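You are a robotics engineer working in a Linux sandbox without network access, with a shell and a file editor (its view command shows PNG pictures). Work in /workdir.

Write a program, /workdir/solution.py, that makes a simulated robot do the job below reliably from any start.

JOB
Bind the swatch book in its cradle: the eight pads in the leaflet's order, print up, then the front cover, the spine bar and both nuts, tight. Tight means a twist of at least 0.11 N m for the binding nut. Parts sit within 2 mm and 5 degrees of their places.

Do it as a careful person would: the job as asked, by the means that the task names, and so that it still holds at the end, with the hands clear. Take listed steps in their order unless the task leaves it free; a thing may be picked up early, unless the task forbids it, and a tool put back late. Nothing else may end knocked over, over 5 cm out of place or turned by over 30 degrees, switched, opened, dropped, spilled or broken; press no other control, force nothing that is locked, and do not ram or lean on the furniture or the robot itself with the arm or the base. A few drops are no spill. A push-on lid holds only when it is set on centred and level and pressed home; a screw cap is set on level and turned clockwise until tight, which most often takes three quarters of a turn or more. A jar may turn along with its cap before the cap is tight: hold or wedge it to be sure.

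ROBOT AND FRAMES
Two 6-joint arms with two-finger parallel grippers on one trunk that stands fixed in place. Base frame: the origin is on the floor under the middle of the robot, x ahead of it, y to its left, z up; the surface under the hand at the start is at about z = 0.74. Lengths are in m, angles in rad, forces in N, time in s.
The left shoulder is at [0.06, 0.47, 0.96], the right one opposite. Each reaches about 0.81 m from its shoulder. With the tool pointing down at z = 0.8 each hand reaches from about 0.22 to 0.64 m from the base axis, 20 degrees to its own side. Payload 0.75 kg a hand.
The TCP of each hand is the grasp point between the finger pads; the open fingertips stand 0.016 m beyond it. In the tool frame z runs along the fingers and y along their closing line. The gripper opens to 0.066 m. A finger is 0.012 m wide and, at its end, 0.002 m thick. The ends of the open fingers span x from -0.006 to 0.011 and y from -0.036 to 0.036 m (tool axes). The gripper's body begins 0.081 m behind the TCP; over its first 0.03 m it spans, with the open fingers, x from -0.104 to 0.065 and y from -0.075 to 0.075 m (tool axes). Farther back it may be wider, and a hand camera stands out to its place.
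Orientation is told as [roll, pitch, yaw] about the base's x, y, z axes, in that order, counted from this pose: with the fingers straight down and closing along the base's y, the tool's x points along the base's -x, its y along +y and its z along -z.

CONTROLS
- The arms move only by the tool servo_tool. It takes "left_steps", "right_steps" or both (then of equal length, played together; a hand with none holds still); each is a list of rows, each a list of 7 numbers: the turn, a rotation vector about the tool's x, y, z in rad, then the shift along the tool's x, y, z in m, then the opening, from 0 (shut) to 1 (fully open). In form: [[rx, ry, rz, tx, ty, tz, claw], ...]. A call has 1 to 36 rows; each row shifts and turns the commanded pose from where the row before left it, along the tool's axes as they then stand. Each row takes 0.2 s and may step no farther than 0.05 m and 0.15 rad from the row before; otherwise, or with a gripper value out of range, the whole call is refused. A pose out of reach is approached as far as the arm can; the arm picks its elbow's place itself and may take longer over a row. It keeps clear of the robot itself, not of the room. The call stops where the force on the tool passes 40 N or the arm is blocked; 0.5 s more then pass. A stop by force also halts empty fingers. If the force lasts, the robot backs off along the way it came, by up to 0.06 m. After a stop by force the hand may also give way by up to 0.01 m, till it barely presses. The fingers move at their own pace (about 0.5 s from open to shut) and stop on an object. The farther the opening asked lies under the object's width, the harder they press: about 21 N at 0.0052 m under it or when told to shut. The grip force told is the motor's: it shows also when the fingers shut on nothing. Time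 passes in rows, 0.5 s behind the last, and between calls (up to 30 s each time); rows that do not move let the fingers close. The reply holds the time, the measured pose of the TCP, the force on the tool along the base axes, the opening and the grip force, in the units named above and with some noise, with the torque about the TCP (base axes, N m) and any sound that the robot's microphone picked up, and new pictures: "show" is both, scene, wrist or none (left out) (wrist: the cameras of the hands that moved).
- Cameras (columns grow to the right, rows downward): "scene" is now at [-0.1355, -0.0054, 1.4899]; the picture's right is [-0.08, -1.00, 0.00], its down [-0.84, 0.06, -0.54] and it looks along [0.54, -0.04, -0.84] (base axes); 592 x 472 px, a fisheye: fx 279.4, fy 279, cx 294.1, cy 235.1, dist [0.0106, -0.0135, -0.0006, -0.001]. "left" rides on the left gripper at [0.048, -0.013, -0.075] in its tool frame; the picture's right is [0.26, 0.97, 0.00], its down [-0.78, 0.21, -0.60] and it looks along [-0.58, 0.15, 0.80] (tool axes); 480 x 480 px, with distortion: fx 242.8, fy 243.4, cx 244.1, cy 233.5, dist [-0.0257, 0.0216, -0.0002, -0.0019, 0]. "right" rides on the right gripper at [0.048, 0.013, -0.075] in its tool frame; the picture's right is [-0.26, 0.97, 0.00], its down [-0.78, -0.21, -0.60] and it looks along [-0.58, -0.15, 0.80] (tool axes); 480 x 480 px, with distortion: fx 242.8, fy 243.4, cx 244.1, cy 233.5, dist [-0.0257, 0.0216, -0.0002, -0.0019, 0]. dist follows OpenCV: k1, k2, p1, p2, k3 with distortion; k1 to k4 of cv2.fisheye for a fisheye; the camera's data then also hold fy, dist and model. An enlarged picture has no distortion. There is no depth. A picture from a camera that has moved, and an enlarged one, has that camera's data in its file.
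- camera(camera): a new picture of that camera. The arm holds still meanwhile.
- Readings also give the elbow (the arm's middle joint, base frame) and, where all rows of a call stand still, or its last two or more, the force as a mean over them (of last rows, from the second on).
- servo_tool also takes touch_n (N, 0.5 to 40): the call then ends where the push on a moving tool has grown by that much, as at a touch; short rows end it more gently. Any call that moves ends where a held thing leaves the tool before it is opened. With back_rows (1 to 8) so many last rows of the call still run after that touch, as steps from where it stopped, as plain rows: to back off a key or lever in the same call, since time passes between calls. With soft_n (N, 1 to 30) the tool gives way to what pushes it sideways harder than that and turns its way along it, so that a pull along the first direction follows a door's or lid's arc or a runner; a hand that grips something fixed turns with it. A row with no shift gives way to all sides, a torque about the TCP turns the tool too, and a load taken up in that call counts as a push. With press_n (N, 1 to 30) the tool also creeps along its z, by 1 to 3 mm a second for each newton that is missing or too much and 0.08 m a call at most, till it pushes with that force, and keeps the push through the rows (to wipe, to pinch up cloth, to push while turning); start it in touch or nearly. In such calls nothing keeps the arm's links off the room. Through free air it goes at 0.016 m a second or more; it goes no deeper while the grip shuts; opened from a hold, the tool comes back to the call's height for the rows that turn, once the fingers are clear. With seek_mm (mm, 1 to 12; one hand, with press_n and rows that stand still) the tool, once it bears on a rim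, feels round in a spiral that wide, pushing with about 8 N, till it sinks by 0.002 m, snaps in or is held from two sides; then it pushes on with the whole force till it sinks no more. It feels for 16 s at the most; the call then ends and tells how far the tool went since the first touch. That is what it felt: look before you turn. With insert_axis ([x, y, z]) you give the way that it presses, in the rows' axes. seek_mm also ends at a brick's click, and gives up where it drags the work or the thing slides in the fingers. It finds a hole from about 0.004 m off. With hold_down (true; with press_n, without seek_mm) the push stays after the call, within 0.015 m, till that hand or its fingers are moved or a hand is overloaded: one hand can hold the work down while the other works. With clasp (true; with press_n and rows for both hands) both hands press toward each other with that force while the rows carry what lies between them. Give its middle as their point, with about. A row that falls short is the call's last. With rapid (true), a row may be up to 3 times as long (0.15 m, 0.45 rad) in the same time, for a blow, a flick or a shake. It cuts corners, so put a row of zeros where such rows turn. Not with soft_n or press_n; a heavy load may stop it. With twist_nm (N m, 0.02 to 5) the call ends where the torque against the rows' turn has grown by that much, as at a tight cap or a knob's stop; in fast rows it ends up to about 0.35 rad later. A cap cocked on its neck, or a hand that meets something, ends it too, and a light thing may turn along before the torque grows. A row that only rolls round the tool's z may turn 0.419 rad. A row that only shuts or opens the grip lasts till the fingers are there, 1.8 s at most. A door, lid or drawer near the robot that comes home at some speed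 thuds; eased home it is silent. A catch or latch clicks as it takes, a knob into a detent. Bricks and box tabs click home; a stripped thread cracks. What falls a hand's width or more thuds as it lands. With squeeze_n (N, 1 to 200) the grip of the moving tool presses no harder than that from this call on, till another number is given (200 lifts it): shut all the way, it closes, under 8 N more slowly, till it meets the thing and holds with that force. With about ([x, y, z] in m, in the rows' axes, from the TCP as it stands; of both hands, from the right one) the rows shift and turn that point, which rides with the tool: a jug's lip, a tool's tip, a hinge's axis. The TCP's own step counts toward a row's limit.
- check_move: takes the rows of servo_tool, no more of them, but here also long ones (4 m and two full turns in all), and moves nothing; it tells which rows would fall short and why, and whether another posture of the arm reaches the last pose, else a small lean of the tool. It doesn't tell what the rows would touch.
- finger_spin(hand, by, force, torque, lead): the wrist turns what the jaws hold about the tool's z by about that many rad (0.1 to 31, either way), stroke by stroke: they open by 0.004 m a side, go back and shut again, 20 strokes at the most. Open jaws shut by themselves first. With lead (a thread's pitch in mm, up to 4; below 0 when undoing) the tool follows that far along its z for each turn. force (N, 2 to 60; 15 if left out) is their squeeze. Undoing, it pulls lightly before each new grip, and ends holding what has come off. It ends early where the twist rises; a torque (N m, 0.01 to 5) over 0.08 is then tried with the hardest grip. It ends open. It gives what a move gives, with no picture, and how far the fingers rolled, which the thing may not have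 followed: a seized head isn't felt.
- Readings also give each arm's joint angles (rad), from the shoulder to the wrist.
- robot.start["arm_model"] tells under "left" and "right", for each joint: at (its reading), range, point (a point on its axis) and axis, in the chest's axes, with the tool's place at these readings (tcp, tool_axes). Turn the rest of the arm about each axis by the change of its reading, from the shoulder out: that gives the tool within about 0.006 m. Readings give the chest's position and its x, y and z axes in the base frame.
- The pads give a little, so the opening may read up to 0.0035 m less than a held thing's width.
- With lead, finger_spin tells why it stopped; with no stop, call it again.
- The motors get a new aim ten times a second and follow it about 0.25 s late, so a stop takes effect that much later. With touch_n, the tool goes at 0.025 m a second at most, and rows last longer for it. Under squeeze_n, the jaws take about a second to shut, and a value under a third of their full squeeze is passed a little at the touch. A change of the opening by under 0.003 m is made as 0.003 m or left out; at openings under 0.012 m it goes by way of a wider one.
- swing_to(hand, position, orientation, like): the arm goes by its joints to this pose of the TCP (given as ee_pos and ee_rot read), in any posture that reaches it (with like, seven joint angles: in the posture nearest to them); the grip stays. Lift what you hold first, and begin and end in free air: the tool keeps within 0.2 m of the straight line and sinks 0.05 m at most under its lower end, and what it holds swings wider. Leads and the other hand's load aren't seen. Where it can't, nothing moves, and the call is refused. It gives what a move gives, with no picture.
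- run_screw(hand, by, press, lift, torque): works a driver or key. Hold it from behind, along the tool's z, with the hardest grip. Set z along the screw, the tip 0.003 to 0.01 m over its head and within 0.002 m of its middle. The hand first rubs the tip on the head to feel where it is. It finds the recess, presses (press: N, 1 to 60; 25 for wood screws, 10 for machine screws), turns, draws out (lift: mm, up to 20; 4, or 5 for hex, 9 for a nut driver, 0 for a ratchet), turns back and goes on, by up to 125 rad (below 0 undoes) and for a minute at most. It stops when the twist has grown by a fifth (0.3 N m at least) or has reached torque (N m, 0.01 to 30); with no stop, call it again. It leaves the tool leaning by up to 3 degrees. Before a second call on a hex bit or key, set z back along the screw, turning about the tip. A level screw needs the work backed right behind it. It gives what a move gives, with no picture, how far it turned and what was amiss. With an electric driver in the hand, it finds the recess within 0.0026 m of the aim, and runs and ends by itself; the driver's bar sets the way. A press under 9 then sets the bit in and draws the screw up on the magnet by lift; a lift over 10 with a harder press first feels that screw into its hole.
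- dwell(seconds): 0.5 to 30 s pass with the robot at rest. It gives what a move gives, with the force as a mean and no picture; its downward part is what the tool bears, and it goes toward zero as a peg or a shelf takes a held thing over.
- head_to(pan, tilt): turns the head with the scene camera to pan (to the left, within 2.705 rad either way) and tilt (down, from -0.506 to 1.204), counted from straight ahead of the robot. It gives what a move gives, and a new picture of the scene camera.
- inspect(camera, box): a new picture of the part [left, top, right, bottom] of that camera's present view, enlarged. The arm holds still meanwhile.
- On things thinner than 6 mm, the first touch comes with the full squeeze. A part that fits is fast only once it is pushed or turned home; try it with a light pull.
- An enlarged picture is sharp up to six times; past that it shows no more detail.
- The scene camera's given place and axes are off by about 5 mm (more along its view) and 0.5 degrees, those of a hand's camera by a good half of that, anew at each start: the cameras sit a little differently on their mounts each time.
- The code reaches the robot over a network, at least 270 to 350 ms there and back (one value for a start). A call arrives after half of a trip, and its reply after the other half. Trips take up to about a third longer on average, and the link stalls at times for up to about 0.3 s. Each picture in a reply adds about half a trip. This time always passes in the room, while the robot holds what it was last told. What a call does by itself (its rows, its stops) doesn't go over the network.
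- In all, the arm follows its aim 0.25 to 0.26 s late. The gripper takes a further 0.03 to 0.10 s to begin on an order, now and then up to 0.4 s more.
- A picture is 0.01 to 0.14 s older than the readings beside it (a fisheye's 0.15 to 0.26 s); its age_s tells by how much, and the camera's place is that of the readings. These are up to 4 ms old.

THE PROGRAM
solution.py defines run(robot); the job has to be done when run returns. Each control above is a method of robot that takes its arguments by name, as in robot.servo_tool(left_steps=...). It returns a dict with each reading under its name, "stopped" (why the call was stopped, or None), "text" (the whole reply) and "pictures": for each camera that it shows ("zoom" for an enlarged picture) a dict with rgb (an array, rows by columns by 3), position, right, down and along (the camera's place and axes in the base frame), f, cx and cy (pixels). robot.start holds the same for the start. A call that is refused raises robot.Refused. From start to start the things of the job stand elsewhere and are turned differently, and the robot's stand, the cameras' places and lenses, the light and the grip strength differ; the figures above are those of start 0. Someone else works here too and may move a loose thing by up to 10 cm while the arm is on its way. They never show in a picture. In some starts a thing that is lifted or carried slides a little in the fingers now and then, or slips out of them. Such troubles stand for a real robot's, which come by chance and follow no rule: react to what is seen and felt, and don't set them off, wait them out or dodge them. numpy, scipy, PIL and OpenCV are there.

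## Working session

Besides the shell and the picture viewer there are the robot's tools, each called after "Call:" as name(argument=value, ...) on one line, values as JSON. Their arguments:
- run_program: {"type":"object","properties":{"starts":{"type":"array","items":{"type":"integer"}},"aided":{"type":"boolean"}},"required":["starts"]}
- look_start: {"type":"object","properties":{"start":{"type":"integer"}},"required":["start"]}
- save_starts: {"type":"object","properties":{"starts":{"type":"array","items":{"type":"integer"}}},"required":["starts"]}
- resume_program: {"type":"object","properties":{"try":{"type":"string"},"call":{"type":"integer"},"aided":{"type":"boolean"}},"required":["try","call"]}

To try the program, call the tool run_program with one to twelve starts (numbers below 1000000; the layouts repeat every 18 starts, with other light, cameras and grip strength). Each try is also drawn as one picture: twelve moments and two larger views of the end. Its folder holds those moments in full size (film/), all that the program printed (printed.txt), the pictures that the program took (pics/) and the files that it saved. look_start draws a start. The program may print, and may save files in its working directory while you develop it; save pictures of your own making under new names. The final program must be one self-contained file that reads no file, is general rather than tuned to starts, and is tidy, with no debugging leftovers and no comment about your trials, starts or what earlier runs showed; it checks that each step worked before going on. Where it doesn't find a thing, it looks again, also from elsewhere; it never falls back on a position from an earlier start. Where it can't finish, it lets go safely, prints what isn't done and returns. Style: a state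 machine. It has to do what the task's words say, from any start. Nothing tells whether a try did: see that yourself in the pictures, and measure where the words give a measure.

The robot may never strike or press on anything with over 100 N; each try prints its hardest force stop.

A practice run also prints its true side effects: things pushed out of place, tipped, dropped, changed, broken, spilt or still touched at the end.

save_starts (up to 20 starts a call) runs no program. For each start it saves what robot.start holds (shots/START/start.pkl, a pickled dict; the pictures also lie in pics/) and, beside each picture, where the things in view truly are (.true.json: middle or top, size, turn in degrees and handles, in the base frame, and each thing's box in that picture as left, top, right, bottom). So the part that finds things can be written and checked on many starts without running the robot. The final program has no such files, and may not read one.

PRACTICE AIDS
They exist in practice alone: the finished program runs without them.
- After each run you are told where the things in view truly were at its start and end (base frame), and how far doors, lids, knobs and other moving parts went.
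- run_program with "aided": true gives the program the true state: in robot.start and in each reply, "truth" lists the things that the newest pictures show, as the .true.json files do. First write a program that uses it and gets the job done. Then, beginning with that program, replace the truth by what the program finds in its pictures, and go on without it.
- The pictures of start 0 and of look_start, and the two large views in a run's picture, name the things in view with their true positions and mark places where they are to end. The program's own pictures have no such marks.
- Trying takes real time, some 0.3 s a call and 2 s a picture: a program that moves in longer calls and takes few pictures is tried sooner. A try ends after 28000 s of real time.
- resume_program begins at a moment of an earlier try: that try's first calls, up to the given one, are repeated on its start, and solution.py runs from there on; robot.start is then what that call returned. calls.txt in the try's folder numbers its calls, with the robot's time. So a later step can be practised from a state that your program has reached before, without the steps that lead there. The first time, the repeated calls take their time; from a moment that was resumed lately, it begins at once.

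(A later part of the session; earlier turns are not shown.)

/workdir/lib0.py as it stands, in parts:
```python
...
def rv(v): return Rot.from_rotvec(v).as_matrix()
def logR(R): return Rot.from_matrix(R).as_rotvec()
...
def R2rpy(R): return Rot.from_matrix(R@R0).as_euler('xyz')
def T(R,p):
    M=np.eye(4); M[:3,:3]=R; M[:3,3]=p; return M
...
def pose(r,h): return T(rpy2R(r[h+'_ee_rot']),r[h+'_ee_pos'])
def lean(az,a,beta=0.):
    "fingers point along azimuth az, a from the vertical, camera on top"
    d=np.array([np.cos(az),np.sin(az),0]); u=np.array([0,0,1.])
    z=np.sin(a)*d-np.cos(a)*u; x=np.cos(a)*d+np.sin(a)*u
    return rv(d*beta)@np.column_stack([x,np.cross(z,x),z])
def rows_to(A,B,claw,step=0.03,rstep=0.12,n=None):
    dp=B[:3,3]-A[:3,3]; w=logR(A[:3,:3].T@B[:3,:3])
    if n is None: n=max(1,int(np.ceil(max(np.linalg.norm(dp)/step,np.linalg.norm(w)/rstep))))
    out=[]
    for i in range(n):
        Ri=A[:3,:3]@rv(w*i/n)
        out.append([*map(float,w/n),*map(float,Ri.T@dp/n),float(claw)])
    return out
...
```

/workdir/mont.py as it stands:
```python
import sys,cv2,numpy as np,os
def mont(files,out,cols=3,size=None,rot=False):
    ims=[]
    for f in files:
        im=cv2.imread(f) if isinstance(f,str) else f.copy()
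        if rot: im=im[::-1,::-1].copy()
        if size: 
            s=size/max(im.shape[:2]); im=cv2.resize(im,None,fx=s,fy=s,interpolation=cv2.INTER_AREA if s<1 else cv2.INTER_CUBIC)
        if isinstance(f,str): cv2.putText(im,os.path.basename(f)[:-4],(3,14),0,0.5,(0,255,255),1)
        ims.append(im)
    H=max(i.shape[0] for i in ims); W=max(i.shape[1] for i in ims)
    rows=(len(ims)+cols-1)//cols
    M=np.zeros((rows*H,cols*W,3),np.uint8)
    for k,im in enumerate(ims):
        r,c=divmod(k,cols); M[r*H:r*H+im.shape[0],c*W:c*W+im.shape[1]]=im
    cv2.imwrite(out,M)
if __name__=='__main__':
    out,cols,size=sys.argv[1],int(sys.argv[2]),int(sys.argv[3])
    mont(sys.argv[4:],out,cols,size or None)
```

```bash
cd /workdir; d=$(ls -d runs/* | tail -1); cat $d/printed.txt; ls $d/pics
```

```text
swing t 4.1 p [0.4735, -0.2023, 0.873] r [-0.024, 0.614, -1.571] F [-6.2, -2.4, 1.5] M [-0.03, 0.11, 0.21] w 0.0659 0.0 q [0.351, 0.483, 0.0, 1.656, 0.747, 0.942, 1.478] 
[ 0.      0.6283 -1.5708]
right hand would fall short: row 1 (row 1: joint 2 at its end (1 is at the shoulder); short by 0.014 m and 0.0 rad; no clear posture reaches the last pose from here; it does with the tool turned by [0.192, -0.157, -0.105] rad about the base axes)
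zero t 5.5 p [0.4741, -0.2018, 0.8726] r [-0.023, 0.616, -1.575] F [-6.4, -2.6, 1.1] M [-0.07, 0.16, 0.15] w 0.0659 0.1 q [0.351, 0.487, 0.0, 1.655, 0.75, 0.939, 1.478] 
zero t 6.5 p [0.4744, -0.2017, 0.8727] r [-0.023, 0.616, -1.575] F [-6.1, -2.6, 1.4] M [-0.06, 0.13, 0.16] w 0.0659 0.1 q [0.351, 0.487, 0.0, 1.653, 0.75, 0.939, 1.478] 
zero t 7.6 p [0.4746, -0.2017, 0.8727] r [-0.023, 0.616, -1.575] F [-4.9, -2.1, 2.6] M [-0.06, 0.12, 0.16] w 0.0659 0.0 q [0.351, 0.487, 0.0, 1.653, 0.75, 0.939, 1.478] 
ax0 [ 0.481 -0.2    0.88 ] t 8.7 p [0.4748, -0.2013, 0.8729] r [-0.021, 0.616, -1.574] F [-6.7, -2.1, 1.1] M [-0.04, 0.1, 0.13] w 0.0659 0.0 q [0.351, 0.487, 0.0, 1.653, 0.75, 0.939, 1.478] 
ax0 [ 0.482 -0.2    0.88 ] t 9.7 p [0.4759, -0.2011, 0.8725] r [-0.021, 0.616, -1.574] F [-7.2, -2.3, 1.3] M [0.01, 0.01, 0.01] w 0.0659 0.0 q [0.351, 0.49, 0.0, 1.649, 0.75, 0.939, 1.478] 
ax0 [ 0.483 -0.2    0.88 ] t 10.8 p [0.4771, -0.2008, 0.8731] r [-0.019, 0.618, -1.576] F [-7.2, -2.1, 0.4] M [0.02, -0.08, -0.14] w 0.0659 0.1 q [0.351, 0.492, 0.0, 1.644, 0.75, 0.939, 1.482] 
ax0 [ 0.484 -0.2    0.88 ] t 11.8 p [0.4787, -0.2006, 0.873] r [-0.018, 0.619, -1.576] F [-7.8, -2.1, 0.4] M [0.03, -0.2, -0.16] w 0.0659 0.1 q [0.349, 0.496, 0.0, 1.637, 0.75, 0.941, 1.482] 
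ax0 [ 0.485 -0.2    0.88 ] t 12.9 p [0.4796, -0.2002, 0.8728] r [-0.019, 0.62, -1.576] F [-7.9, -2.2, 0.5] M [0.01, -0.18, -0.16] w 0.0659 0.0 q [0.349, 0.499, 0.0, 1.634, 0.75, 0.941, 1.484] 
ax0 [ 0.486 -0.2    0.88 ] t 14.0 p [0.4803, -0.2002, 0.8721] r [-0.019, 0.62, -1.576] F [-7.7, -2.0, 0.1] M [0.08, -0.17, -0.16] w 0.0659 0.1 q [0.349, 0.501, 0.0, 1.63, 0.75, 0.942, 1.484] 
ax0 [ 0.485 -0.2    0.88 ] t 15.0 p [0.4805, -0.2001, 0.8722] r [-0.019, 0.62, -1.576] F [-7.6, -2.6, 0.2] M [0.05, -0.13, -0.09] w 0.0659 0.0 q [0.349, 0.503, 0.0, 1.628, 0.75, 0.942, 1.484] 
ax0 [ 0.484 -0.2    0.88 ] t 16.1 p [0.4807, -0.2006, 0.8722] r [-0.018, 0.62, -1.578] F [-3.9, -1.1, 1.0] M [0.02, -0.09, 0.0] w 0.0659 0.1 q [0.347, 0.503, 0.0, 1.628, 0.75, 0.942, 1.484] 
ax0 [ 0.483 -0.2    0.88 ] t 17.1 p [0.4808, -0.2006, 0.8722] r [-0.018, 0.62, -1.578] F [-0.8, -0.2, 0.1] M [0.0, 0.02, -0.01] w 0.0659 0.1 q [0.347, 0.503, 0.0, 1.628, 0.75, 0.942, 1.484] 
ax0 [ 0.482 -0.2    0.88 ] t 18.2 p [0.4807, -0.2007, 0.872] r [-0.019, 0.62, -1.578] F [1.8, 1.3, 1.0] M [-0.01, 0.11, 0.08] w 0.0659 0.2 q [0.347, 0.503, 0.0, 1.628, 0.75, 0.942, 1.484] 
ax0 [ 0.481 -0.2    0.88 ] t 19.3 p [0.4802, -0.201, 0.8715] r [-0.021, 0.618, -1.58] F [4.6, 0.2, 1.4] M [-0.01, 0.13, 0.14] w 0.0659 0.0 q [0.347, 0.503, 0.0, 1.632, 0.75, 0.942, 1.484] 
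ax0 [ 0.48 -0.2   0.88] t 20.4 p [0.4776, -0.2017, 0.8689] r [-0.029, 0.614, -1.585] F [6.0, 1.5, -0.8] M [-0.02, 0.19, 0.15] w 0.0659 0.0 q [0.347, 0.503, 0.0, 1.641, 0.75, 0.941, 1.484] 
ax1 [ 0.48  -0.199  0.88 ] t 21.4 p [0.4776, -0.2015, 0.8689] r [-0.028, 0.616, -1.585] F [5.5, 1.7, 0.0] M [-0.01, 0.2, 0.14] w 0.0659 0.1 q [0.347, 0.503, 0.0, 1.641, 0.75, 0.939, 1.484] 
ax1 [ 0.48  -0.198  0.88 ] t 22.5 p [0.4773, -0.2009, 0.8687] r [-0.028, 0.616, -1.583] F [4.0, 0.5, 0.1] M [-0.02, 0.16, 0.13] w 0.0659 0.1 q [0.349, 0.503, 0.0, 1.641, 0.75, 0.937, 1.484] 
ax1 [ 0.48  -0.197  0.88 ] t 23.5 p [0.4769, -0.2003, 0.8688] r [-0.029, 0.616, -1.583] F [2.6, -0.1, -0.4] M [-0.02, 0.15, 0.17] w 0.0659 0.0 q [0.351, 0.501, 0.0, 1.642, 0.75, 0.937, 1.484] 
ax1 [ 0.48  -0.196  0.88 ] t 24.6 p [0.4764, -0.1995, 0.869] r [-0.029, 0.614, -1.583] F [2.7, 0.1, -0.1] M [-0.03, 0.14, 0.15] w 0.0659 0.1 q [0.354, 0.501, 0.0, 1.642, 0.75, 0.935, 1.485] 
ax1 [ 0.48  -0.195  0.88 ] t 25.7 p [0.4763, -0.1986, 0.8688] r [-0.029, 0.614, -1.583] F [1.3, 0.4, -0.1] M [-0.01, 0.19, 0.16] w 0.0659 0.1 q [0.354, 0.501, 0.0, 1.642, 0.75, 0.935, 1.487] 
ax1 [ 0.48  -0.194  0.88 ] t 26.7 p [0.4756, -0.1972, 0.8689] r [-0.029, 0.614, -1.583] F [-0.1, -0.4, -0.5] M [-0.03, 0.17, 0.18] w 0.0659 0.0 q [0.36, 0.501, 0.0, 1.642, 0.752, 0.934, 1.491] 
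ax1 [ 0.48  -0.195  0.88 ] t 27.8 p [0.4757, -0.1972, 0.8689] r [-0.029, 0.614, -1.583] F [1.1, -0.5, -0.7] M [0.0, 0.1, 0.08] w 0.0659 0.1 q [0.36, 0.501, 0.0, 1.642, 0.752, 0.934, 1.491] 
ax1 [ 0.48  -0.196  0.88 ] t 28.9 p [0.4757, -0.1971, 0.869] r [-0.029, 0.614, -1.583] F [1.0, -0.3, -0.4] M [0.03, 0.07, 0.05] w 0.0659 0.1 q [0.36, 0.501, 0.0, 1.642, 0.752, 0.934, 1.491] 
ax1 [ 0.48  -0.197  0.88 ] t 30.0 p [0.4758, -0.1971, 0.869] r [-0.029, 0.614, -1.583] F [2.0, 1.2, -0.1] M [-0.03, 0.02, 0.06] w 0.0659 0.1 q [0.36, 0.501, 0.0, 1.642, 0.752, 0.934, 1.491] 
ax1 [ 0.48  -0.198  0.88 ] t 31.0 p [0.476, -0.1976, 0.869] r [-0.026, 0.616, -1.581] F [4.6, 1.4, -0.7] M [-0.05, 0.06, 0.1] w 0.0659 0.0 q [0.358, 0.501, 0.0, 1.642, 0.752, 0.934, 1.487] 
ax1 [ 0.48  -0.199  0.88 ] t 32.1 p [0.4767, -0.199, 0.8692] r [-0.026, 0.616, -1.583] F [4.1, 2.3, -1.1] M [0.0, -0.05, -0.04] w 0.0659 0.0 q [0.354, 0.501, 0.0, 1.642, 0.752, 0.934, 1.487] 
ax1 [ 0.48 -0.2   0.88] t 33.3 p [0.4769, -0.1995, 0.8692] r [-0.026, 0.616, -1.585] F [1.7, 1.3, -0.1] M [-0.05, -0.1, -0.03] w 0.0659 0.1 q [0.354, 0.501, 0.0, 1.642, 0.752, 0.934, 1.487] 
ax2 [ 0.48  -0.2    0.881] t 34.3 p [0.4769, -0.2, 0.869] r [-0.028, 0.616, -1.583] F [0.3, 1.2, -1.0] M [0.0, -0.15, -0.13] w 0.0659 0.1 q [0.353, 0.501, 0.0, 1.642, 0.752, 0.934, 1.485] 
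ax2 [ 0.48  -0.2    0.882] t 35.4 p [0.4767, -0.2003, 0.8692] r [-0.03, 0.616, -1.585] F [1.9, 0.8, -1.3] M [0.0, -0.14, -0.12] w 0.0659 0.0 q [0.351, 0.501, 0.0, 1.642, 0.752, 0.937, 1.485] 
ax2 [ 0.48  -0.2    0.883] t 36.4 p [0.4765, -0.2006, 0.8692] r [-0.031, 0.616, -1.585] F [2.7, 1.7, -1.7] M [0.06, -0.16, -0.17] w 0.0659 0.0 q [0.351, 0.501, 0.0, 1.642, 0.75, 0.939, 1.485] 
ax2 [ 0.48  -0.2    0.884] t 37.5 p [0.4763, -0.2008, 0.8692] r [-0.033, 0.614, -1.586] F [2.9, 1.6, -2.6] M [0.06, -0.17, -0.15] w 0.0659 0.0 q [0.351, 0.499, 0.0, 1.644, 0.75, 0.939, 1.487] 
ax2 [ 0.48  -0.2    0.885] t 38.5 p [0.476, -0.201, 0.8693] r [-0.035, 0.614, -1.588] F [3.7, 1.1, -4.1] M [0.01, -0.17, -0.16] w 0.0659 0.1 q [0.351, 0.499, 0.0, 1.644, 0.749, 0.941, 1.489] 
ax2 [ 0.48  -0.2    0.886] t 39.6 p [0.4751, -0.2009, 0.8695] r [-0.038, 0.613, -1.588] F [1.0, 1.3, -4.0] M [0.03, -0.15, -0.14] w 0.0659 0.1 q [0.351, 0.499, 0.0, 1.642, 0.747, 0.944, 1.492] 
ax2 [ 0.48  -0.2    0.885] t 40.7 p [0.4752, -0.2009, 0.8698] r [-0.038, 0.613, -1.588] F [2.5, 0.7, -2.5] M [0.0, -0.01, 0.0] w 0.0659 0.1 q [0.351, 0.499, 0.0, 1.642, 0.747, 0.944, 1.492] 
ax2 [ 0.48  -0.2    0.884] t 41.7 p [0.4753, -0.2009, 0.87] r [-0.038, 0.613, -1.588] F [3.8, 0.8, -1.7] M [-0.01, 0.06, 0.09] w 0.0659 0.1 q [0.351, 0.497, 0.0, 1.642, 0.747, 0.944, 1.492] 
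ax2 [ 0.48  -0.2    0.883] t 42.8 p [0.4753, -0.2008, 0.8701] r [-0.036, 0.613, -1.585] F [4.6, 0.5, -1.4] M [-0.03, 0.16, 0.15] w 0.0659 0.0 q [0.351, 0.497, 0.0, 1.642, 0.747, 0.944, 1.491] 
ax2 [ 0.48  -0.2    0.882] t 43.9 p [0.4755, -0.2007, 0.8703] r [-0.033, 0.614, -1.584] F [4.5, 1.0, -0.4] M [-0.06, 0.14, 0.17] w 0.0659 0.1 q [0.351, 0.497, 0.0, 1.642, 0.747, 0.944, 1.489] 
ax2 [ 0.48  -0.2    0.881] t 44.9 p [0.4757, -0.2007, 0.8703] r [-0.031, 0.614, -1.583] F [2.9, 1.6, -0.3] M [-0.04, 0.13, 0.14] w 0.0659 0.0 q [0.351, 0.497, 0.0, 1.644, 0.749, 0.942, 1.487] 
ax2 [ 0.48 -0.2   0.88] t 46.0 p [0.4761, -0.2008, 0.8702] r [-0.03, 0.616, -1.581] F [2.6, 1.5, -0.3] M [-0.04, 0.19, 0.21] w 0.0659 0.1 q [0.351, 0.497, 0.0, 1.644, 0.75, 0.941, 1.485] 
dwell t 49.9 p [0.4763, -0.2009, 0.8702] r [-0.03, 0.616, -1.583] F [2.6, 1.0, -0.5] M [-0.04, 0.13, 0.14] w 0.0659 0.0 q [0.351, 0.497, 0.0, 1.644, 0.75, 0.941, 1.485] 
taken
 t 55.5 p [0.3971, 0.0554, 0.9114] r [-0.023, -0.578, -1.557] F [-4.9, 4.5, 1.3] M [0.14, 0.11, -0.11] w 0.0659 0.0 q [0.731, 0.452, 0.0, 1.548, 0.595, 0.836, -1.171] 
000_left.json
000_left.png
000_right.json
000_right.png
000_scene.json
000_scene.png
053_scene.json
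053_scene.png
054_zoom.json
054_zoom.png
055_right.json
055_right.png
056_zoom.json
056_zoom.png
058_left.json
058_left.png
059_zoom.json
059_zoom.png
```

```bash
cd /workdir; python3 mont.py tmp/a.png 3 0 runs/004_start0/pics/05*.png
```

```text
(no output)
```

View /workdir/tmp/a.png

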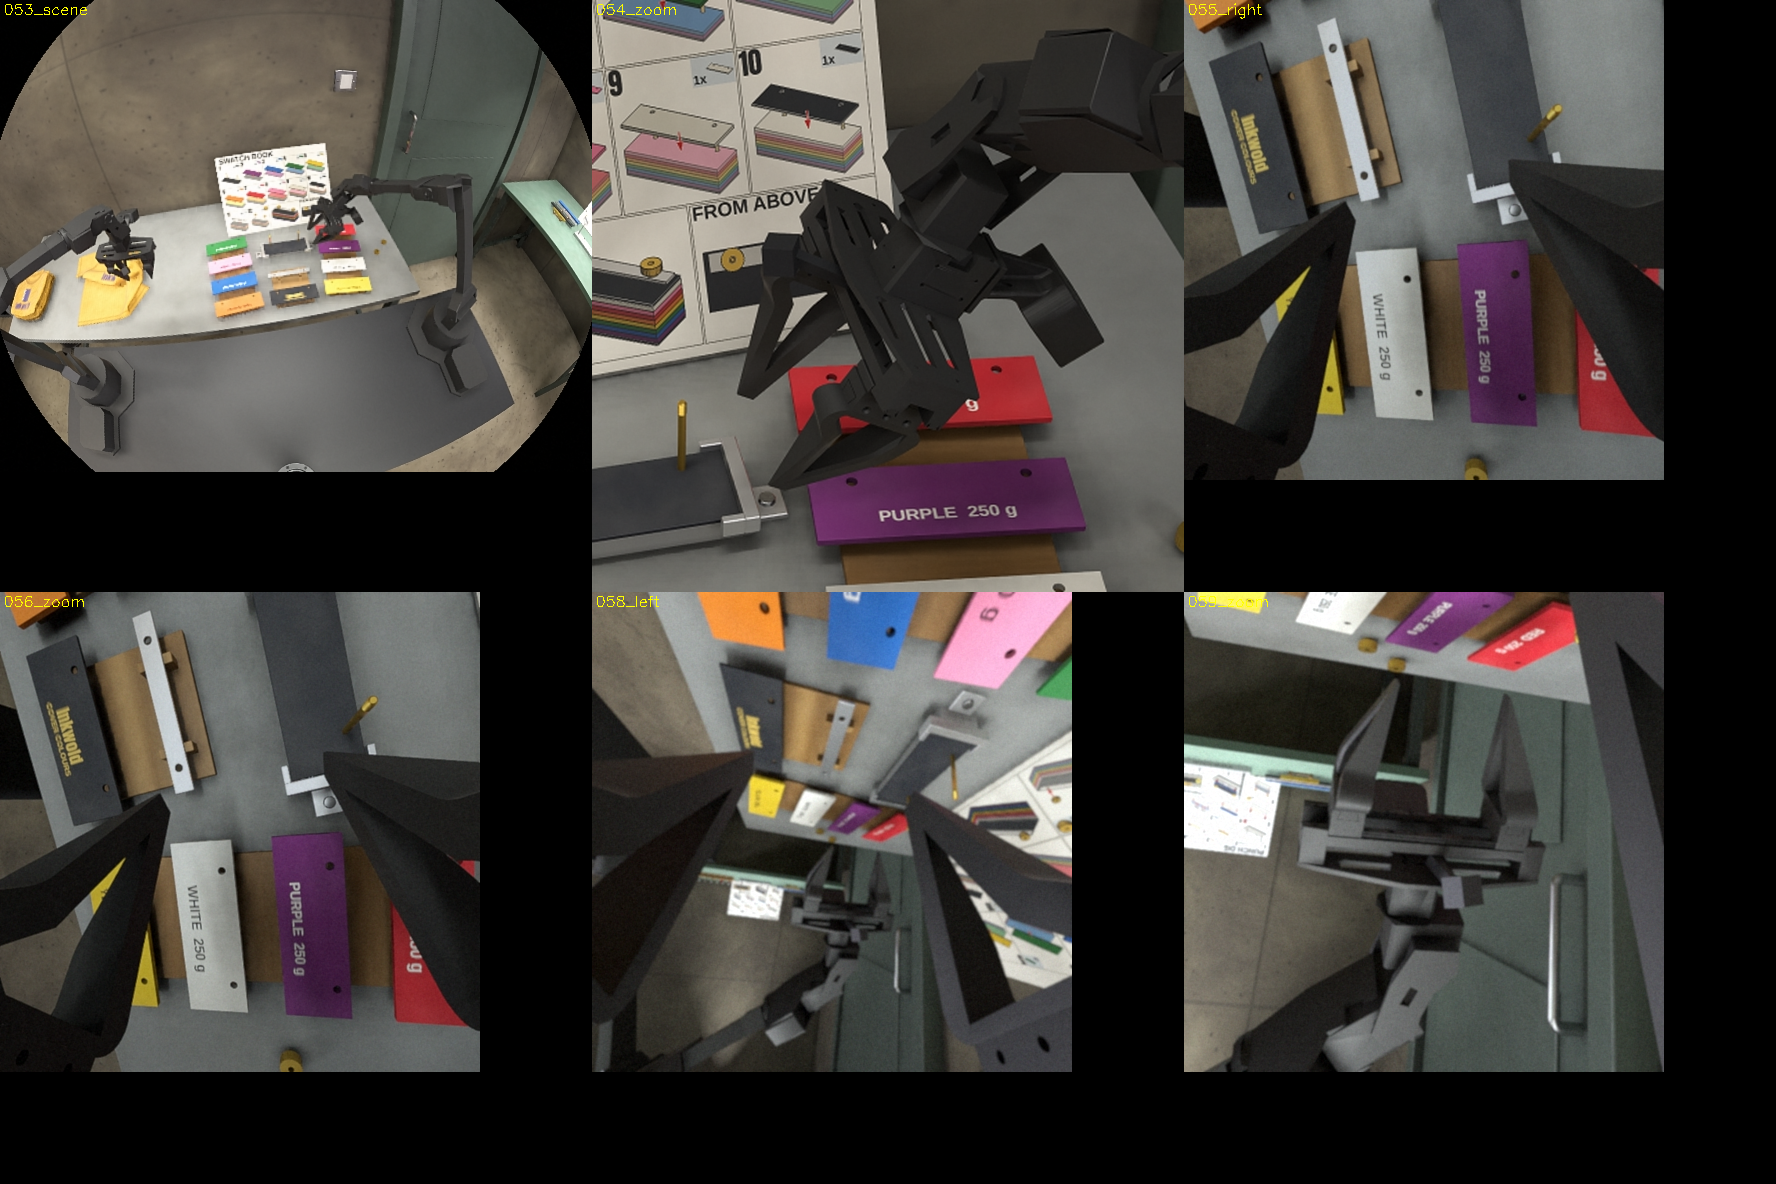

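```bash
cd /workdir; cat > kin0.py <<'EOF'
J6=[0,1,3,4,5,6]
class Kin:
    def __init__(s,start,h):
        m=start['arm_model'][h]; c=np.array([0,0,0.96])
        s.at=np.array(m['at'])[J6]; s.rng=np.array(m['range'])[J6]
        s.pt=np.array(m['point'])[J6]+c; s.ax=np.array(m['axis'])[J6]; s.ax/=np.linalg.norm(s.ax,axis=1)[:,None]
        R=np.array(m['tool_axes']).T; u,_,v=np.linalg.svd(R); s.T0=T(u@v,np.array(m['tcp'])+c)
    def frames(s,q):
        M=np.eye(4); P=[];A=[];Ms=[]
        for j in range(6):
            P.append(M[:3,:3]@s.pt[j]+M[:3,3]); A.append(M[:3,:3]@s.ax[j])
            R=rv(s.ax[j]*(q[j]-s.at[j])); M=M@T(R,s.pt[j]-R@s.pt[j]); Ms.append(M)
        return M@s.T0,np.array(P),np.array(A)
    def fk(s,q): return s.frames(q)[0]
    def jac(s,q):
        E,P,A=s.frames(q); return E,np.vstack([np.cross(A,E[:3,3]-P).T,A.T])
    def ik(s,X,q):
        q=np.array(q,float)
        for i in range(60):
            E,J=s.jac(q); e=np.r_[X[:3,3]-E[:3,3],logR(X[:3,:3]@E[:3,:3].T)]
            if np.abs(e).max()<1e-7: return q
            d=np.linalg.solve(J.T@J+1e-8*np.eye(6),J.T@e); q+=d*min(1,0.3/np.abs(d).max())
        return None
def q6(r,h): return np.array(r[h+'_joint angles'])[J6]
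def rows_path(Ts,claw):
    out=[]
    for A,B in zip(Ts[:-1],Ts[1:]): out+=rows_to(A,B,claw,step=0.045,rstep=0.14)
    return out
EOF
cat > e2.py <<'EOF'
def run(robot):
    rng=np.random.default_rng(1); log=[]
    K={h:Kin(robot.start,h) for h in ('left','right')}
    cmd={}; qc={}
    for h,sg in (('left',1),('right',-1)):
        X=T(lean(-sg*np.pi/2,0.6),[0.45,sg*0.25,0.92])
        r=robot.swing_to(hand=h,position=X[:3,3].tolist(),orientation=R2rpy(X[:3,:3]).tolist())
        cmd[h]=X; qc[h]=K[h].ik(X,q6(r,h))
    def go(qs,show=None,still=0):
        rows={}
        n=max(max(2,int(np.ceil(np.abs(qs[h]-qc[h]).max()/0.06))) for h in qs)
        for h in qs:
            Ts=[K[h].fk(qc[h]+(qs[h]-qc[h])*i/n) for i in range(n+1)]
            rows[h+'_steps']=sum([rows_to(A,B,1,n=1) for A,B in zip(Ts[:-1],Ts[1:])],[])+[[0,0,0,0,0,0,1]]*still
            qc[h]=qs[h].copy()
        r=robot.servo_tool(**rows,**({'show':show} if show else {}))
        log.append(dict(qc={h:qc[h].copy() for h in qc},r={k:v for k,v in r.items() if k!='text'}))
        if r['stopped']: print(r['stopped'])
    base={h:qc[h].copy() for h in qc}
    for j in range(6):
        for s in (1,-1):
            go({h:base[h]+s*0.05*np.eye(6)[j] for h in qc},still=3)
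            go(base,still=3); go(base,show='wrist')
    for k in range(14):
        qs={}
        for h,sg in (('left',1),('right',-1)):
            while True:
                X=T(lean(-sg*np.pi/2+rng.uniform(-.3,.3),rng.uniform(0.35,0.8),rng.uniform(-.1,.1)),[rng.uniform(.32,.62),sg*rng.uniform(0.12,0.33),rng.uniform(.89,.93)])
                q=K[h].ik(X,qc[h])
                if q is not None and q[2]>0.4 and (q>K[h].rng[:,0]+.06).all() and (q<K[h].rng[:,1]-.06).all() and np.abs(q-qc[h]).max()<1.2 and q[4]>0.25: break
            qs[h]=q
        sg={h:rng.choice([-1,1],6) for h in qs}
        go({h:qs[h]+0.03*sg[h] for h in qs},still=2); go(qs,still=3); go(qs,show='wrist')
        go({h:qs[h]-0.03*sg[h] for h in qs},still=2); go(qs,still=3)
    pickle.dump(dict(log=log,start=robot.start),open('log.pkl','wb'))
EOF
cat lib0.py kin0.py e2.py > solution.py
```

```text
(no output)
```

Call:
run_program(starts=[0,9,11])

```text
start 0: the program ran to its end; ended at 217 s after 108 calls; force stops 0; side effects: none; picture: runs/005_start0/film.png
truly, at the start (base frame, m): purple swatch pad middle [0.484, -0.3, 0.76], turned -98.0 degrees; blue swatch pad middle [0.4, 0.081, 0.76], turned -84.0 degrees; green swatch pad middle [0.566, 0.1, 0.76], turned -84.0 degrees; yellow swatch pad middle [0.317, -0.278, 0.76], turned -98.0 degrees; orange swatch pad middle [0.316, 0.071, 0.76], turned -84.0 degrees; red swatch pad middle [0.567, -0.312, 0.76], turned -98.0 degrees; pink swatch pad middle [0.483, 0.09, 0.76], turned -84.0 degrees; white swatch pad middle [0.401, -0.289, 0.76], turned -98.0 degrees; front cover middle [0.322, -0.103, 0.759], turned -90.0 degrees; spine bar middle [0.407, -0.103, 0.759], turned -90.0 degrees; binding nut middle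 [0.48, -0.482, 0.746], turned -128.0 degrees; binding nut middle [0.44, -0.435, 0.746], turned -95.0 degrees; pad rest middle [0.441, 0.085, 0.749], turned -84.0 degrees; cover rest middle [0.362, -0.103, 0.749], turned -90.0 degrees; back cover middle [0.518, -0.11, 0.791], turned -90.0 degrees; pad rest middle [0.442, -0.295, 0.749], turned -98.0 degrees
truly, at the end (base frame, m): purple swatch pad middle [0.484, -0.3, 0.76], turned -98.0 degrees; blue swatch pad middle [0.4, 0.081, 0.76], turned -84.0 degrees; green swatch pad middle [0.566, 0.1, 0.76], turned -84.0 degrees; yellow swatch pad middle [0.317, -0.278, 0.76], turned -98.0 degrees; orange swatch pad middle [0.316, 0.071, 0.76], turned -84.0 degrees; red swatch pad middle [0.567, -0.312, 0.76], turned -98.0 degrees; pink swatch pad middle [0.483, 0.09, 0.76], turned -84.0 degrees; white swatch pad middle [0.401, -0.289, 0.76], turned -98.0 degrees; front cover middle [0.322, -0.103, 0.759], turned -90.0 degrees; spine bar middle [0.407, -0.103, 0.759], turned -90.0 degrees; binding nut middle [0.48, -0.482, 0.746], turned -128.0 degrees; pad rest middle [0.441, 0.085, 0.749], turned -84.0 degrees; leaflet middle [0.734, -0.114, 0.873], turned -87.0 degrees; pad rest middle [0.442, -0.295, 0.749], turned -98.0 degrees; back cover middle [0.518, -0.11, 0.791], turned -90.0 degrees; cover rest middle [0.362, -0.103, 0.749], turned -90.0 degrees

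start 9: the program ran to its end; ended at 219 s after 108 calls; force stops 0; side effects: none; picture: runs/005_start9/film.png
truly, at the start (base frame, m): purple swatch pad middle [0.49, -0.215, 0.76], turned -98.0 degrees; blue swatch pad middle [0.416, 0.187, 0.76], turned -89.0 degrees; green swatch pad middle [0.584, 0.191, 0.76], turned -89.0 degrees; yellow swatch pad middle [0.324, -0.19, 0.76], turned -98.0 degrees; orange swatch pad middle [0.332, 0.185, 0.76], turned -89.0 degrees; red swatch pad middle [0.573, -0.227, 0.76], turned -98.0 degrees; pink swatch pad middle [0.5, 0.189, 0.76], turned -89.0 degrees; white swatch pad middle [0.407, -0.203, 0.76], turned -98.0 degrees; front cover middle [0.314, 0.007, 0.759], turned -105.0 degrees; spine bar middle [0.397, -0.015, 0.759], turned -105.0 degrees; binding nut middle [0.387, -0.334, 0.746], turned 117.0 degrees; binding nut middle [0.503, -0.373, 0.746], turned 95.0 degrees; cover rest middle [0.353, -0.003, 0.749], turned -105.0 degrees; pad rest middle [0.458, 0.188, 0.749], turned -89.0 degrees; back cover middle [0.518, -0.01, 0.791], turned -90.0 degrees; pad rest middle [0.449, -0.209, 0.749], turned -98.0 degrees
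truly, at the end (base frame, m): purple swatch pad middle [0.49, -0.215, 0.76], turned -98.0 degrees; blue swatch pad middle [0.416, 0.187, 0.76], turned -89.0 degrees; green swatch pad middle [0.584, 0.191, 0.76], turned -89.0 degrees; yellow swatch pad middle [0.324, -0.19, 0.76], turned -98.0 degrees; orange swatch pad middle [0.332, 0.185, 0.76], turned -89.0 degrees; red swatch pad middle [0.573, -0.227, 0.76], turned -98.0 degrees; pink swatch pad middle [0.5, 0.189, 0.76], turned -89.0 degrees; white swatch pad middle [0.407, -0.203, 0.76], turned -98.0 degrees; front cover middle [0.314, 0.007, 0.759], turned -105.0 degrees; spine bar middle [0.397, -0.015, 0.759], turned -105.0 degrees; binding nut middle [0.387, -0.334, 0.746], turned 117.0 degrees; binding nut middle [0.503, -0.373, 0.746], turned 95.0 degrees; pad rest middle [0.458, 0.188, 0.749], turned -89.0 degrees; back cover middle [0.518, -0.01, 0.791], turned -90.0 degrees; pad rest middle [0.449, -0.209, 0.749], turned -98.0 degrees; leaflet middle [0.747, 0.016, 0.873], turned -90.0 degrees

start 11: the program ran to its end; ended at 212 s after 108 calls; force stops 0; side effects: none; picture: runs/005_start11/film.png
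truly, at the start (base frame, m): purple swatch pad middle [0.594, -0.266, 0.76], turned -82.0 degrees; blue swatch pad middle [0.492, 0.187, 0.76], turned -114.0 degrees; green swatch pad middle [0.645, 0.118, 0.76], turned -114.0 degrees; yellow swatch pad middle [0.427, -0.288, 0.76], turned -82.0 degrees; orange swatch pad middle [0.415, 0.221, 0.76], turned -114.0 degrees; red swatch pad middle [0.677, -0.255, 0.76], turned -82.0 degrees; pink swatch pad middle [0.569, 0.153, 0.76], turned -114.0 degrees; white swatch pad middle [0.51, -0.277, 0.76], turned -82.0 degrees; front cover middle [0.437, -0.061, 0.759], turned -111.0 degrees; spine bar middle [0.517, -0.091, 0.759], turned -111.0 degrees; binding nut middle [0.565, -0.443, 0.746], turned 104.0 degrees; binding nut middle [0.673, -0.383, 0.746], turned -9.0 degrees; pad rest middle [0.552, -0.272, 0.749], turned -82.0 degrees; pad rest middle [0.53, 0.17, 0.749], turned -114.0 degrees; cover rest middle [0.475, -0.075, 0.749], turned -111.0 degrees; back cover middle [0.618, -0.06, 0.791], turned -90.0 degrees
truly, at the end (base frame, m): purple swatch pad middle [0.594, -0.266, 0.76], turned -82.0 degrees; blue swatch pad middle [0.492, 0.187, 0.76], turned -114.0 degrees; green swatch pad middle [0.645, 0.118, 0.76], turned -114.0 degrees; yellow swatch pad middle [0.427, -0.288, 0.76], turned -82.0 degrees; orange swatch pad middle [0.415, 0.221, 0.76], turned -114.0 degrees; red swatch pad middle [0.677, -0.255, 0.76], turned -82.0 degrees; pink swatch pad middle [0.569, 0.153, 0.76], turned -114.0 degrees; white swatch pad middle [0.51, -0.277, 0.76], turned -82.0 degrees; front cover middle [0.437, -0.061, 0.759], turned -111.0 degrees; spine bar middle [0.517, -0.091, 0.759], turned -111.0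 degrees; binding nut middle [0.565, -0.443, 0.746], turned 104.0 degrees; binding nut middle [0.673, -0.383, 0.746], turned -9.0 degrees; pad rest middle [0.53, 0.17, 0.749], turned -114.0 degrees; pad rest middle [0.552, -0.272, 0.749], turned -82.0 degrees; back cover middle [0.618, -0.06, 0.791], turned -90.0 degrees; cover rest middle [0.475, -0.075, 0.749], turned -111.0 degrees
```

```bash
cd /workdir; ls runs runs/005*
```

```text
runs:
002_start1
003_start0
004_start0
005_start0
005_start11
005_start9

runs/005_start0:
calls.txt
film
film.png
log.pkl
pics
printed.txt
solution.py

runs/005_start11:
calls.txt
film
film.png
log.pkl
pics
printed.txt
solution.py

runs/005_start9:
calls.txt
film
film.png
log.pkl
pics
printed.txt
solution.py
```

```bash
cd /workdir; cat > an2.py <<'EOF'
exec(open('lib0.py').read()); exec(open('kin0.py').read())
import sys
np.set_printoptions(precision=2)
for st in (0,9,11):
    D=pickle.load(open(f'runs/005_start{st}/log.pkl','rb')); log=D['log']
    for h in ('left','right'):
        K=Kin(D['start'],h)
        Q=np.array([K.ik(pose(l['r'],h),l['qc'][h]) for l in log]); C=np.array([l['qc'][h] for l in log])
        Qr=np.array([q6(l['r'],h) for l in log])
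        print(st,h,'ik-vs-read',np.mean(Q-Qr,0)*1e3,np.std(Q-Qr,0)*1e3)
        if st==0 and h=='right':
            for i,l in enumerate(log[:56]):
                E,J=K.jac(Q[i]); tau=J.T@np.r_[l['r'][h+'_contact_force'],l['r'][h+'_moment']]
                print(i,(C[i]-C[i-1])*1e3 if i else '',' e',(C[i]-Q[i])*1e3,'tau',tau)
        # pairs
        a=np.arange(14)*5+36
        e1=(C-Q)[a+2]; e2=(C-Q)[a+4]; sg=np.sign(C[a+1]-C[a])
        print('   half band',np.mean((e1-e2)/2*sg,0)*1e3,np.std((e1-e2)/2*sg,0)*1e3,'mid',np.mean((e1+e2)/2,0)*1e3,np.std((e1+e2)/2,0)*1e3)
EOF
python3 an2.py
```

```text
0 left ik-vs-read [-0.18  0.3  -0.23  0.17  0.13 -0.18] [0.61 0.83 1.12 0.96 1.21 1.17]
   half band [ 1.76 11.92  8.12  2.06  2.22  2.21] [1.07 2.96 4.89 2.1  2.82 2.02] mid [ -0.63 -17.91  -8.97   2.74   1.45   0.69] [1.33 5.07 1.83 2.06 3.01 2.52]
0 right ik-vs-read [-0.15  0.01 -0.54 -0.07  0.4   0.09] [0.76 1.04 1.48 1.   1.33 1.04]
0   e [  0.72  -5.79 -13.4    3.16   1.9    0.81] tau [ 0.58  0.34  1.87 -0.31  1.1   0.01]
1 [-50.   0.   0.   0.   0.   0.]  e [  0.35  -7.16 -10.58   1.33   1.23   1.56] tau [ 0.19 -0.04  0.42 -0.06  0.32 -0.01]
2 [0. 0. 0. 0. 0. 0.]  e [  0.41  -7.43 -10.16   1.4    1.07   1.5 ] tau [ 0.25  0.11  0.39 -0.04  0.24  0.  ]
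3 [-50.   0.   0.   0.   0.   0.]  e [ 1.79 -8.17 -8.58  1.95 -0.25  7.69] tau [ 0.32 -0.24  0.94 -0.21  0.63 -0.02]
4 [50.  0.  0.  0.  0.  0.]  e [ 6.79 -8.28 -8.83  1.76 -0.18  3.84] tau [ 0.53  0.02  1.3  -0.22  0.69  0.01]
5 [0. 0. 0. 0. 0. 0.]  e [ 6.61 -8.63 -8.29  1.82 -0.23  3.55] tau [ 0.17 -0.03  0.89 -0.2   0.41  0.02]
6 [ 0. 50.  0.  0.  0.  0.]  e [ 6.26 -5.25 -8.18  1.52  0.13  4.02] tau [ 0.23 -0.34  0.9  -0.16  0.81  0.01]
7 [  0. -50.   0.   0.   0.   0.]  e [  2.72 -29.95  -7.1    5.56  -0.23  -5.14] tau [-0.24  1.38 -0.1  -0.05 -0.65  0.01]
8 [0. 0. 0. 0. 0. 0.]  e [  2.87 -29.59  -6.91   4.62  -0.38  -3.95] tau [-0.38  1.41 -0.17 -0.06 -0.73  0.03]
9 [  0. -50.   0.   0.   0.   0.]  e [  2.13 -28.44  -6.47   4.7   -0.11  -4.16] tau [ 0.02  1.28 -0.16  0.05 -0.66  0.01]
10 [ 0. 50.  0.  0.  0.  0.]  e [ 2.46 -2.91 -7.18  1.1   3.82  0.97] tau [ 0.12 -1.04 -0.81  0.21  0.16 -0.03]
11 [0. 0. 0. 0. 0. 0.]  e [ 2.33 -2.69 -8.29  0.73  4.57  1.54] tau [-0.04 -0.94 -0.78  0.16  0.04 -0.02]
12 [ 0.  0. 50.  0.  0.  0.]  e [ 0.96 -3.36 -5.39  4.61  4.04 -3.88] tau [-0.38 -0.76 -1.32  0.18 -0.44 -0.04]
13 [  0.   0. -50.   0.   0.   0.]  e [  1.53  -9.71 -13.15   1.99   1.5    0.79] tau [ 0.46  0.21  1.91 -0.32  1.18  0.03]
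14 [0. 0. 0. 0. 0. 0.]  e [  1.36  -9.72 -12.35   2.18   1.99   0.11] tau [ 0.54  0.13  1.69 -0.3   1.09 -0.01]
15 [  0.   0. -50.   0.   0.   0.]  e [ -0.04  -9.82 -13.35   5.36   3.46  -1.96] tau [ 0.59  0.46  1.99 -0.39  1.01  0.  ]
16 [ 0.  0. 50.  0.  0.  0.]  e [ 0.64 -9.17  5.35  6.74  3.17 -5.31] tau [-0.19 -0.49 -0.64  0.2  -0.39  0.03]
17 [0. 0. 0. 0. 0. 0.]  e [ 0.71 -9.76  5.51  6.79  1.48 -5.04] tau [-0.34 -0.45 -0.84  0.18 -0.51  0.02]
18 [ 0.  0.  0. 50.  0.  0.]  e [ 0.4  -9.71  1.63  5.37 -0.29 -3.75] tau [ 0.16 -0.86 -0.53  0.09 -0.   -0.07]
19 [  0.   0.   0. -50.   0.   0.]  e [  0.43 -10.74   1.01  -0.82   0.62  -1.53] tau [-0.19 -0.56 -0.46  0.17 -0.16  0.03]
20 [0. 0. 0. 0. 0. 0.]  e [  0.95 -11.67   1.25  -2.    -1.23  -0.07] tau [-0.07 -0.44 -0.24  0.1  -0.01  0.  ]
21 [  0.   0.   0. -50.   0.   0.]  e [  0.95 -11.54  -3.12  -0.89  -0.53   4.01] tau [-0.15 -0.37 -0.35  0.11 -0.21  0.02]
22 [ 0.  0.  0. 50.  0.  0.]  e [ 0.04 -9.79 -4.83  4.58  2.18 -2.15] tau [ 0.07 -0.3  -0.34  0.1   0.01 -0.01]
23 [0. 0. 0. 0. 0. 0.]  e [ 0.04 -9.95 -4.96  4.46  2.41 -1.93] tau [-0.26 -0.53 -0.59 -0.05 -0.13 -0.08]
24 [ 0.  0.  0.  0. 50.  0.]  e [  0.88 -11.19  -4.58   4.36   0.8    0.28] tau [ 0.39  0.05  0.77 -0.13  0.33 -0.01]
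25 [  0.   0.   0.   0. -50.   0.]  e [  0.67 -11.96  -3.52   2.71  -4.23   0.7 ] tau [-0.27 -0.15 -0.28 -0.06  0.02 -0.01]
26 [0. 0. 0. 0. 0. 0.]  e [  0.67 -12.13  -3.65   2.59  -4.     0.92] tau [-0.09 -0.33 -0.4   0.04  0.06 -0.02]
27 [  0.   0.   0.   0. -50.   0.]  e [  0.78 -11.56  -5.69   0.44  -1.47   5.54] tau [-0.07 -0.4  -0.65  0.12 -0.08 -0.03]
28 [ 0.  0.  0.  0. 50.  0.]  e [  0.81 -11.1   -6.7    0.4    8.65  -0.  ] tau [-0.55 -0.12 -1.05  0.06 -0.88 -0.01]
29 [0. 0. 0. 0. 0. 0.]  e [  0.55 -11.76  -5.64   1.95   6.6   -1.29] tau [-0.12 -0.15 -0.81  0.14 -0.58 -0.01]
30 [ 0.  0.  0.  0.  0. 50.]  e [  0.5  -12.1   -4.85   2.32   2.56   9.23] tau [ 0.12  0.34  0.48 -0.21 -0.   -0.03]
31 [  0.   0.   0.   0.   0. -50.]  e [  0.19 -11.3   -6.39   2.15   4.03  -1.54] tau [-0.03 -0.15 -0.34  0.05 -0.27  0.  ]
32 [0. 0. 0. 0. 0. 0.]  e [  0.12 -11.02  -6.82   2.09   4.19  -1.48] tau [ 0.01 -0.01 -0.44  0.12 -0.37 -0.  ]
33 [  0.   0.   0.   0.   0. -50.]  e [  0.32 -11.54  -6.38   1.2    2.81  -6.03] tau [ 0.2  -0.09  0.19  0.04  0.13  0.02]
34 [ 0.  0.  0.  0.  0. 50.]  e [ -0.2  -12.21  -5.32   2.65   1.56   6.08] tau [ 0.05 -0.11 -0.54  0.16 -0.22  0.  ]
35 [0. 0. 0. 0. 0. 0.]  e [ -0.09 -11.92  -6.55   2.28   2.22   6.87] tau [ 0.01 -0.42 -0.63  0.1  -0.16 -0.05]
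36 [  10.2  -311.93  431.9   -79.52  -44.74 -193.29]  e [ -0.61 -20.16   1.3    1.89  -1.42  -5.91] tau [-0.68  0.14 -2.03  0.36 -1.14  0.03]
37 [ 30.  30. -30.  30.  30.  30.]  e [  2.79  -0.41 -17.54   2.23   4.66   2.45] tau [ 0.69  0.19  1.92 -0.4   0.89 -0.06]
38 [0. 0. 0. 0. 0. 0.]  e [  2.63   0.28 -17.53   1.85   6.11   2.16] tau [ 0.23  0.15  1.44 -0.42  0.58 -0.04]
39 [ 30.  30. -30.  30.  30.  30.]  e [ -1.32  -2.77 -17.61   4.41   9.72  -0.6 ] tau [ 0.48  0.75  2.28 -0.52  0.75 -0.  ]
40 [-30. -30.  30. -30. -30. -30.]  e [ -4.49 -26.21   3.87   1.37  -7.47  -4.49] tau [-0.54  0.32 -1.84  0.42 -1.11  0.06]
41 [ 140.15  375.65 -530.89  145.75  126.81  132.24]  e [ -0.63  -4.03 -16.38   7.18   7.33   4.15] tau [ 1.19 -0.04  2.25 -0.47  1.42 -0.01]
42 [ 30. -30.  30. -30. -30. -30.]  e [ -1.73 -33.07   2.43   2.86  -3.34  -9.67] tau [-0.95  0.9  -1.75  0.33 -1.49  0.05]
43 [0. 0. 0. 0. 0. 0.]  e [ -2.   -32.72   2.37   4.18  -3.45  -9.14] tau [-0.36  0.78 -1.83  0.51 -1.39  0.02]
44 [ 30. -30.  30. -30. -30. -30.]  e [ -0.29 -35.08   6.27   1.67  -5.53 -10.3 ] tau [-0.91  0.45 -2.09  0.4  -1.45  0.02]
45 [-30.  30. -30.  30.  30.  30.]  e [ -3.64  -6.38 -12.33   5.     5.94   4.89] tau [ 0.85  0.    1.52 -0.3   1.05 -0.04]
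46 [-105.48  102.59 -136.77 -284.48  104.31  294.99]  e [ -4.03  -3.33 -15.94   4.37   6.53   1.27] tau [ 0.45  0.55  2.73 -0.37  1.56  0.02]
47 [-30. -30. -30.  30. -30. -30.]  e [ -4.38 -33.7   -6.86   8.67 -11.24  -8.28] tau [ 0.14  1.97  1.29 -0.36  0.2  -0.02]
48 [0. 0. 0. 0. 0. 0.]  e [ -3.76 -32.96  -6.99   3.1   -6.86  -4.18] tau [-0.66  1.25 -0.25 -0.3  -0.65 -0.04]
49 [-30. -30. -30.  30. -30. -30.]  e [ -3.99 -31.5   -6.93   6.33  -4.72  -6.31] tau [-0.57  1.11 -0.64 -0.14 -0.85  0.02]
50 [ 30.  30.  30. -30.  30.  30.]  e [ 0.49 -3.06 -2.69 -1.5   5.14  1.19] tau [ 0.01 -1.2  -0.97  0.29 -0.32  0.04]
51 [ -93.52  128.4  -101.3  -166.19  -44.33   84.18]  e [-4.22 -8.75 -8.98  1.12 -7.62  1.19] tau [ 0.81 -0.04  1.3   0.09  1.19  0.  ]
52 [-30. -30. -30.  30.  30.  30.]  e [ -4.35 -34.45 -13.42   6.96   0.51   4.04] tau [ 0.4   1.98  0.92 -0.15 -0.3  -0.02]
53 [0. 0. 0. 0. 0. 0.]  e [ -4.54 -33.16 -13.77   7.58   1.65   3.31] tau [ 0.03  2.05  0.94 -0.26 -0.32 -0.02]
54 [-30. -30. -30.  30.  30.  30.]  e [ -3.08 -35.21 -12.2    6.8    1.04   1.96] tau [-0.07  2.28  1.2  -0.43 -0.25 -0.07]
55 [ 30.  30.  30. -30. -30. -30.]  e [ 1.72 -9.5   4.74 -3.43 -5.04 -5.62] tau [-0.35 -1.13 -0.89  0.15 -0.17  0.01]
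   half band [ 1.83 13.21  4.91  1.82  4.29  3.36] [1.54 1.43 5.57 1.47 3.21 2.44] mid [ -1.46 -19.91  -6.39   3.03   0.33  -0.81] [1.52 4.03 2.35 2.06 1.9  2.93]
9 left ik-vs-read [-0.02 -0.1   0.21  0.09 -0.24  0.17] [0.72 0.9  1.4  1.08 1.27 1.27]
   half band [ 1.94 12.08  6.73  2.61  2.52  3.42] [1.1  2.95 2.13 2.28 1.93 1.89] mid [ -0.51 -16.79 -12.16   3.5    3.36   1.74] [0.86 3.74 3.28 1.51 2.29 1.71]
9 right ik-vs-read [ 0.09  0.14 -0.51 -0.21  0.09  0.3 ] [0.71 0.96 1.3  0.91 1.1  1.03]
   half band [ 1.52 12.46  6.78  2.1   4.36  2.17] [1.21 2.   3.73 1.65 2.71 2.77] mid [ -0.62 -18.76  -5.13   3.76  -1.03  -0.54] [1.17 3.5  5.05 2.56 3.2  2.92]
11 left ik-vs-read [ 0.32  0.1   0.08 -0.07  0.03  0.14] [0.66 0.92 1.17 1.   1.18 1.32]
   half band [ 1.88 11.41  7.13  2.39  2.87  2.73] [1.44 2.32 3.82 1.54 2.19 2.16] mid [ -0.11 -16.59 -10.99   2.33   1.32   2.25] [1.42 3.86 3.52 1.57 2.43 3.01]
11 right ik-vs-read [ 0.1   0.19 -0.52 -0.07 -0.1   0.16] [0.73 0.99 1.45 0.92 1.26 1.07]
   half band [ 1.16 12.97  5.73  3.16  1.99  1.8 ] [1.37 2.97 3.03 1.82 2.14 1.5 ] mid [ -0.8  -20.21  -6.83   3.8    0.76   0.84] [1.25 4.34 5.55 1.89 3.26 1.93]
```

```bash
cd /workdir; ls runs/005_start0/pics | head -20; python3 mont.py tmp/a.png 4 440 $(for s in 0 9 11; do ls runs/005_start$s/pics/*_left.png | sed -n '2p;18p';  ls runs/005_start$s/pics/*_right.png | sed -n '2p;18p'; done); python3 mont.py tmp/b.png 9 200 shots/{0..17}/pics/000_left.png shots/{0..17}/pics/000_right.png
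```

```text
000_left.json
000_left.png
000_right.json
000_right.png
000_scene.json
000_scene.png
006_left.json
006_left.png
006_right.json
006_right.png
010_left.json
010_left.png
010_right.json
010_right.png
014_left.json
014_left.png
014_right.json
014_right.png
018_left.json
018_left.png
```

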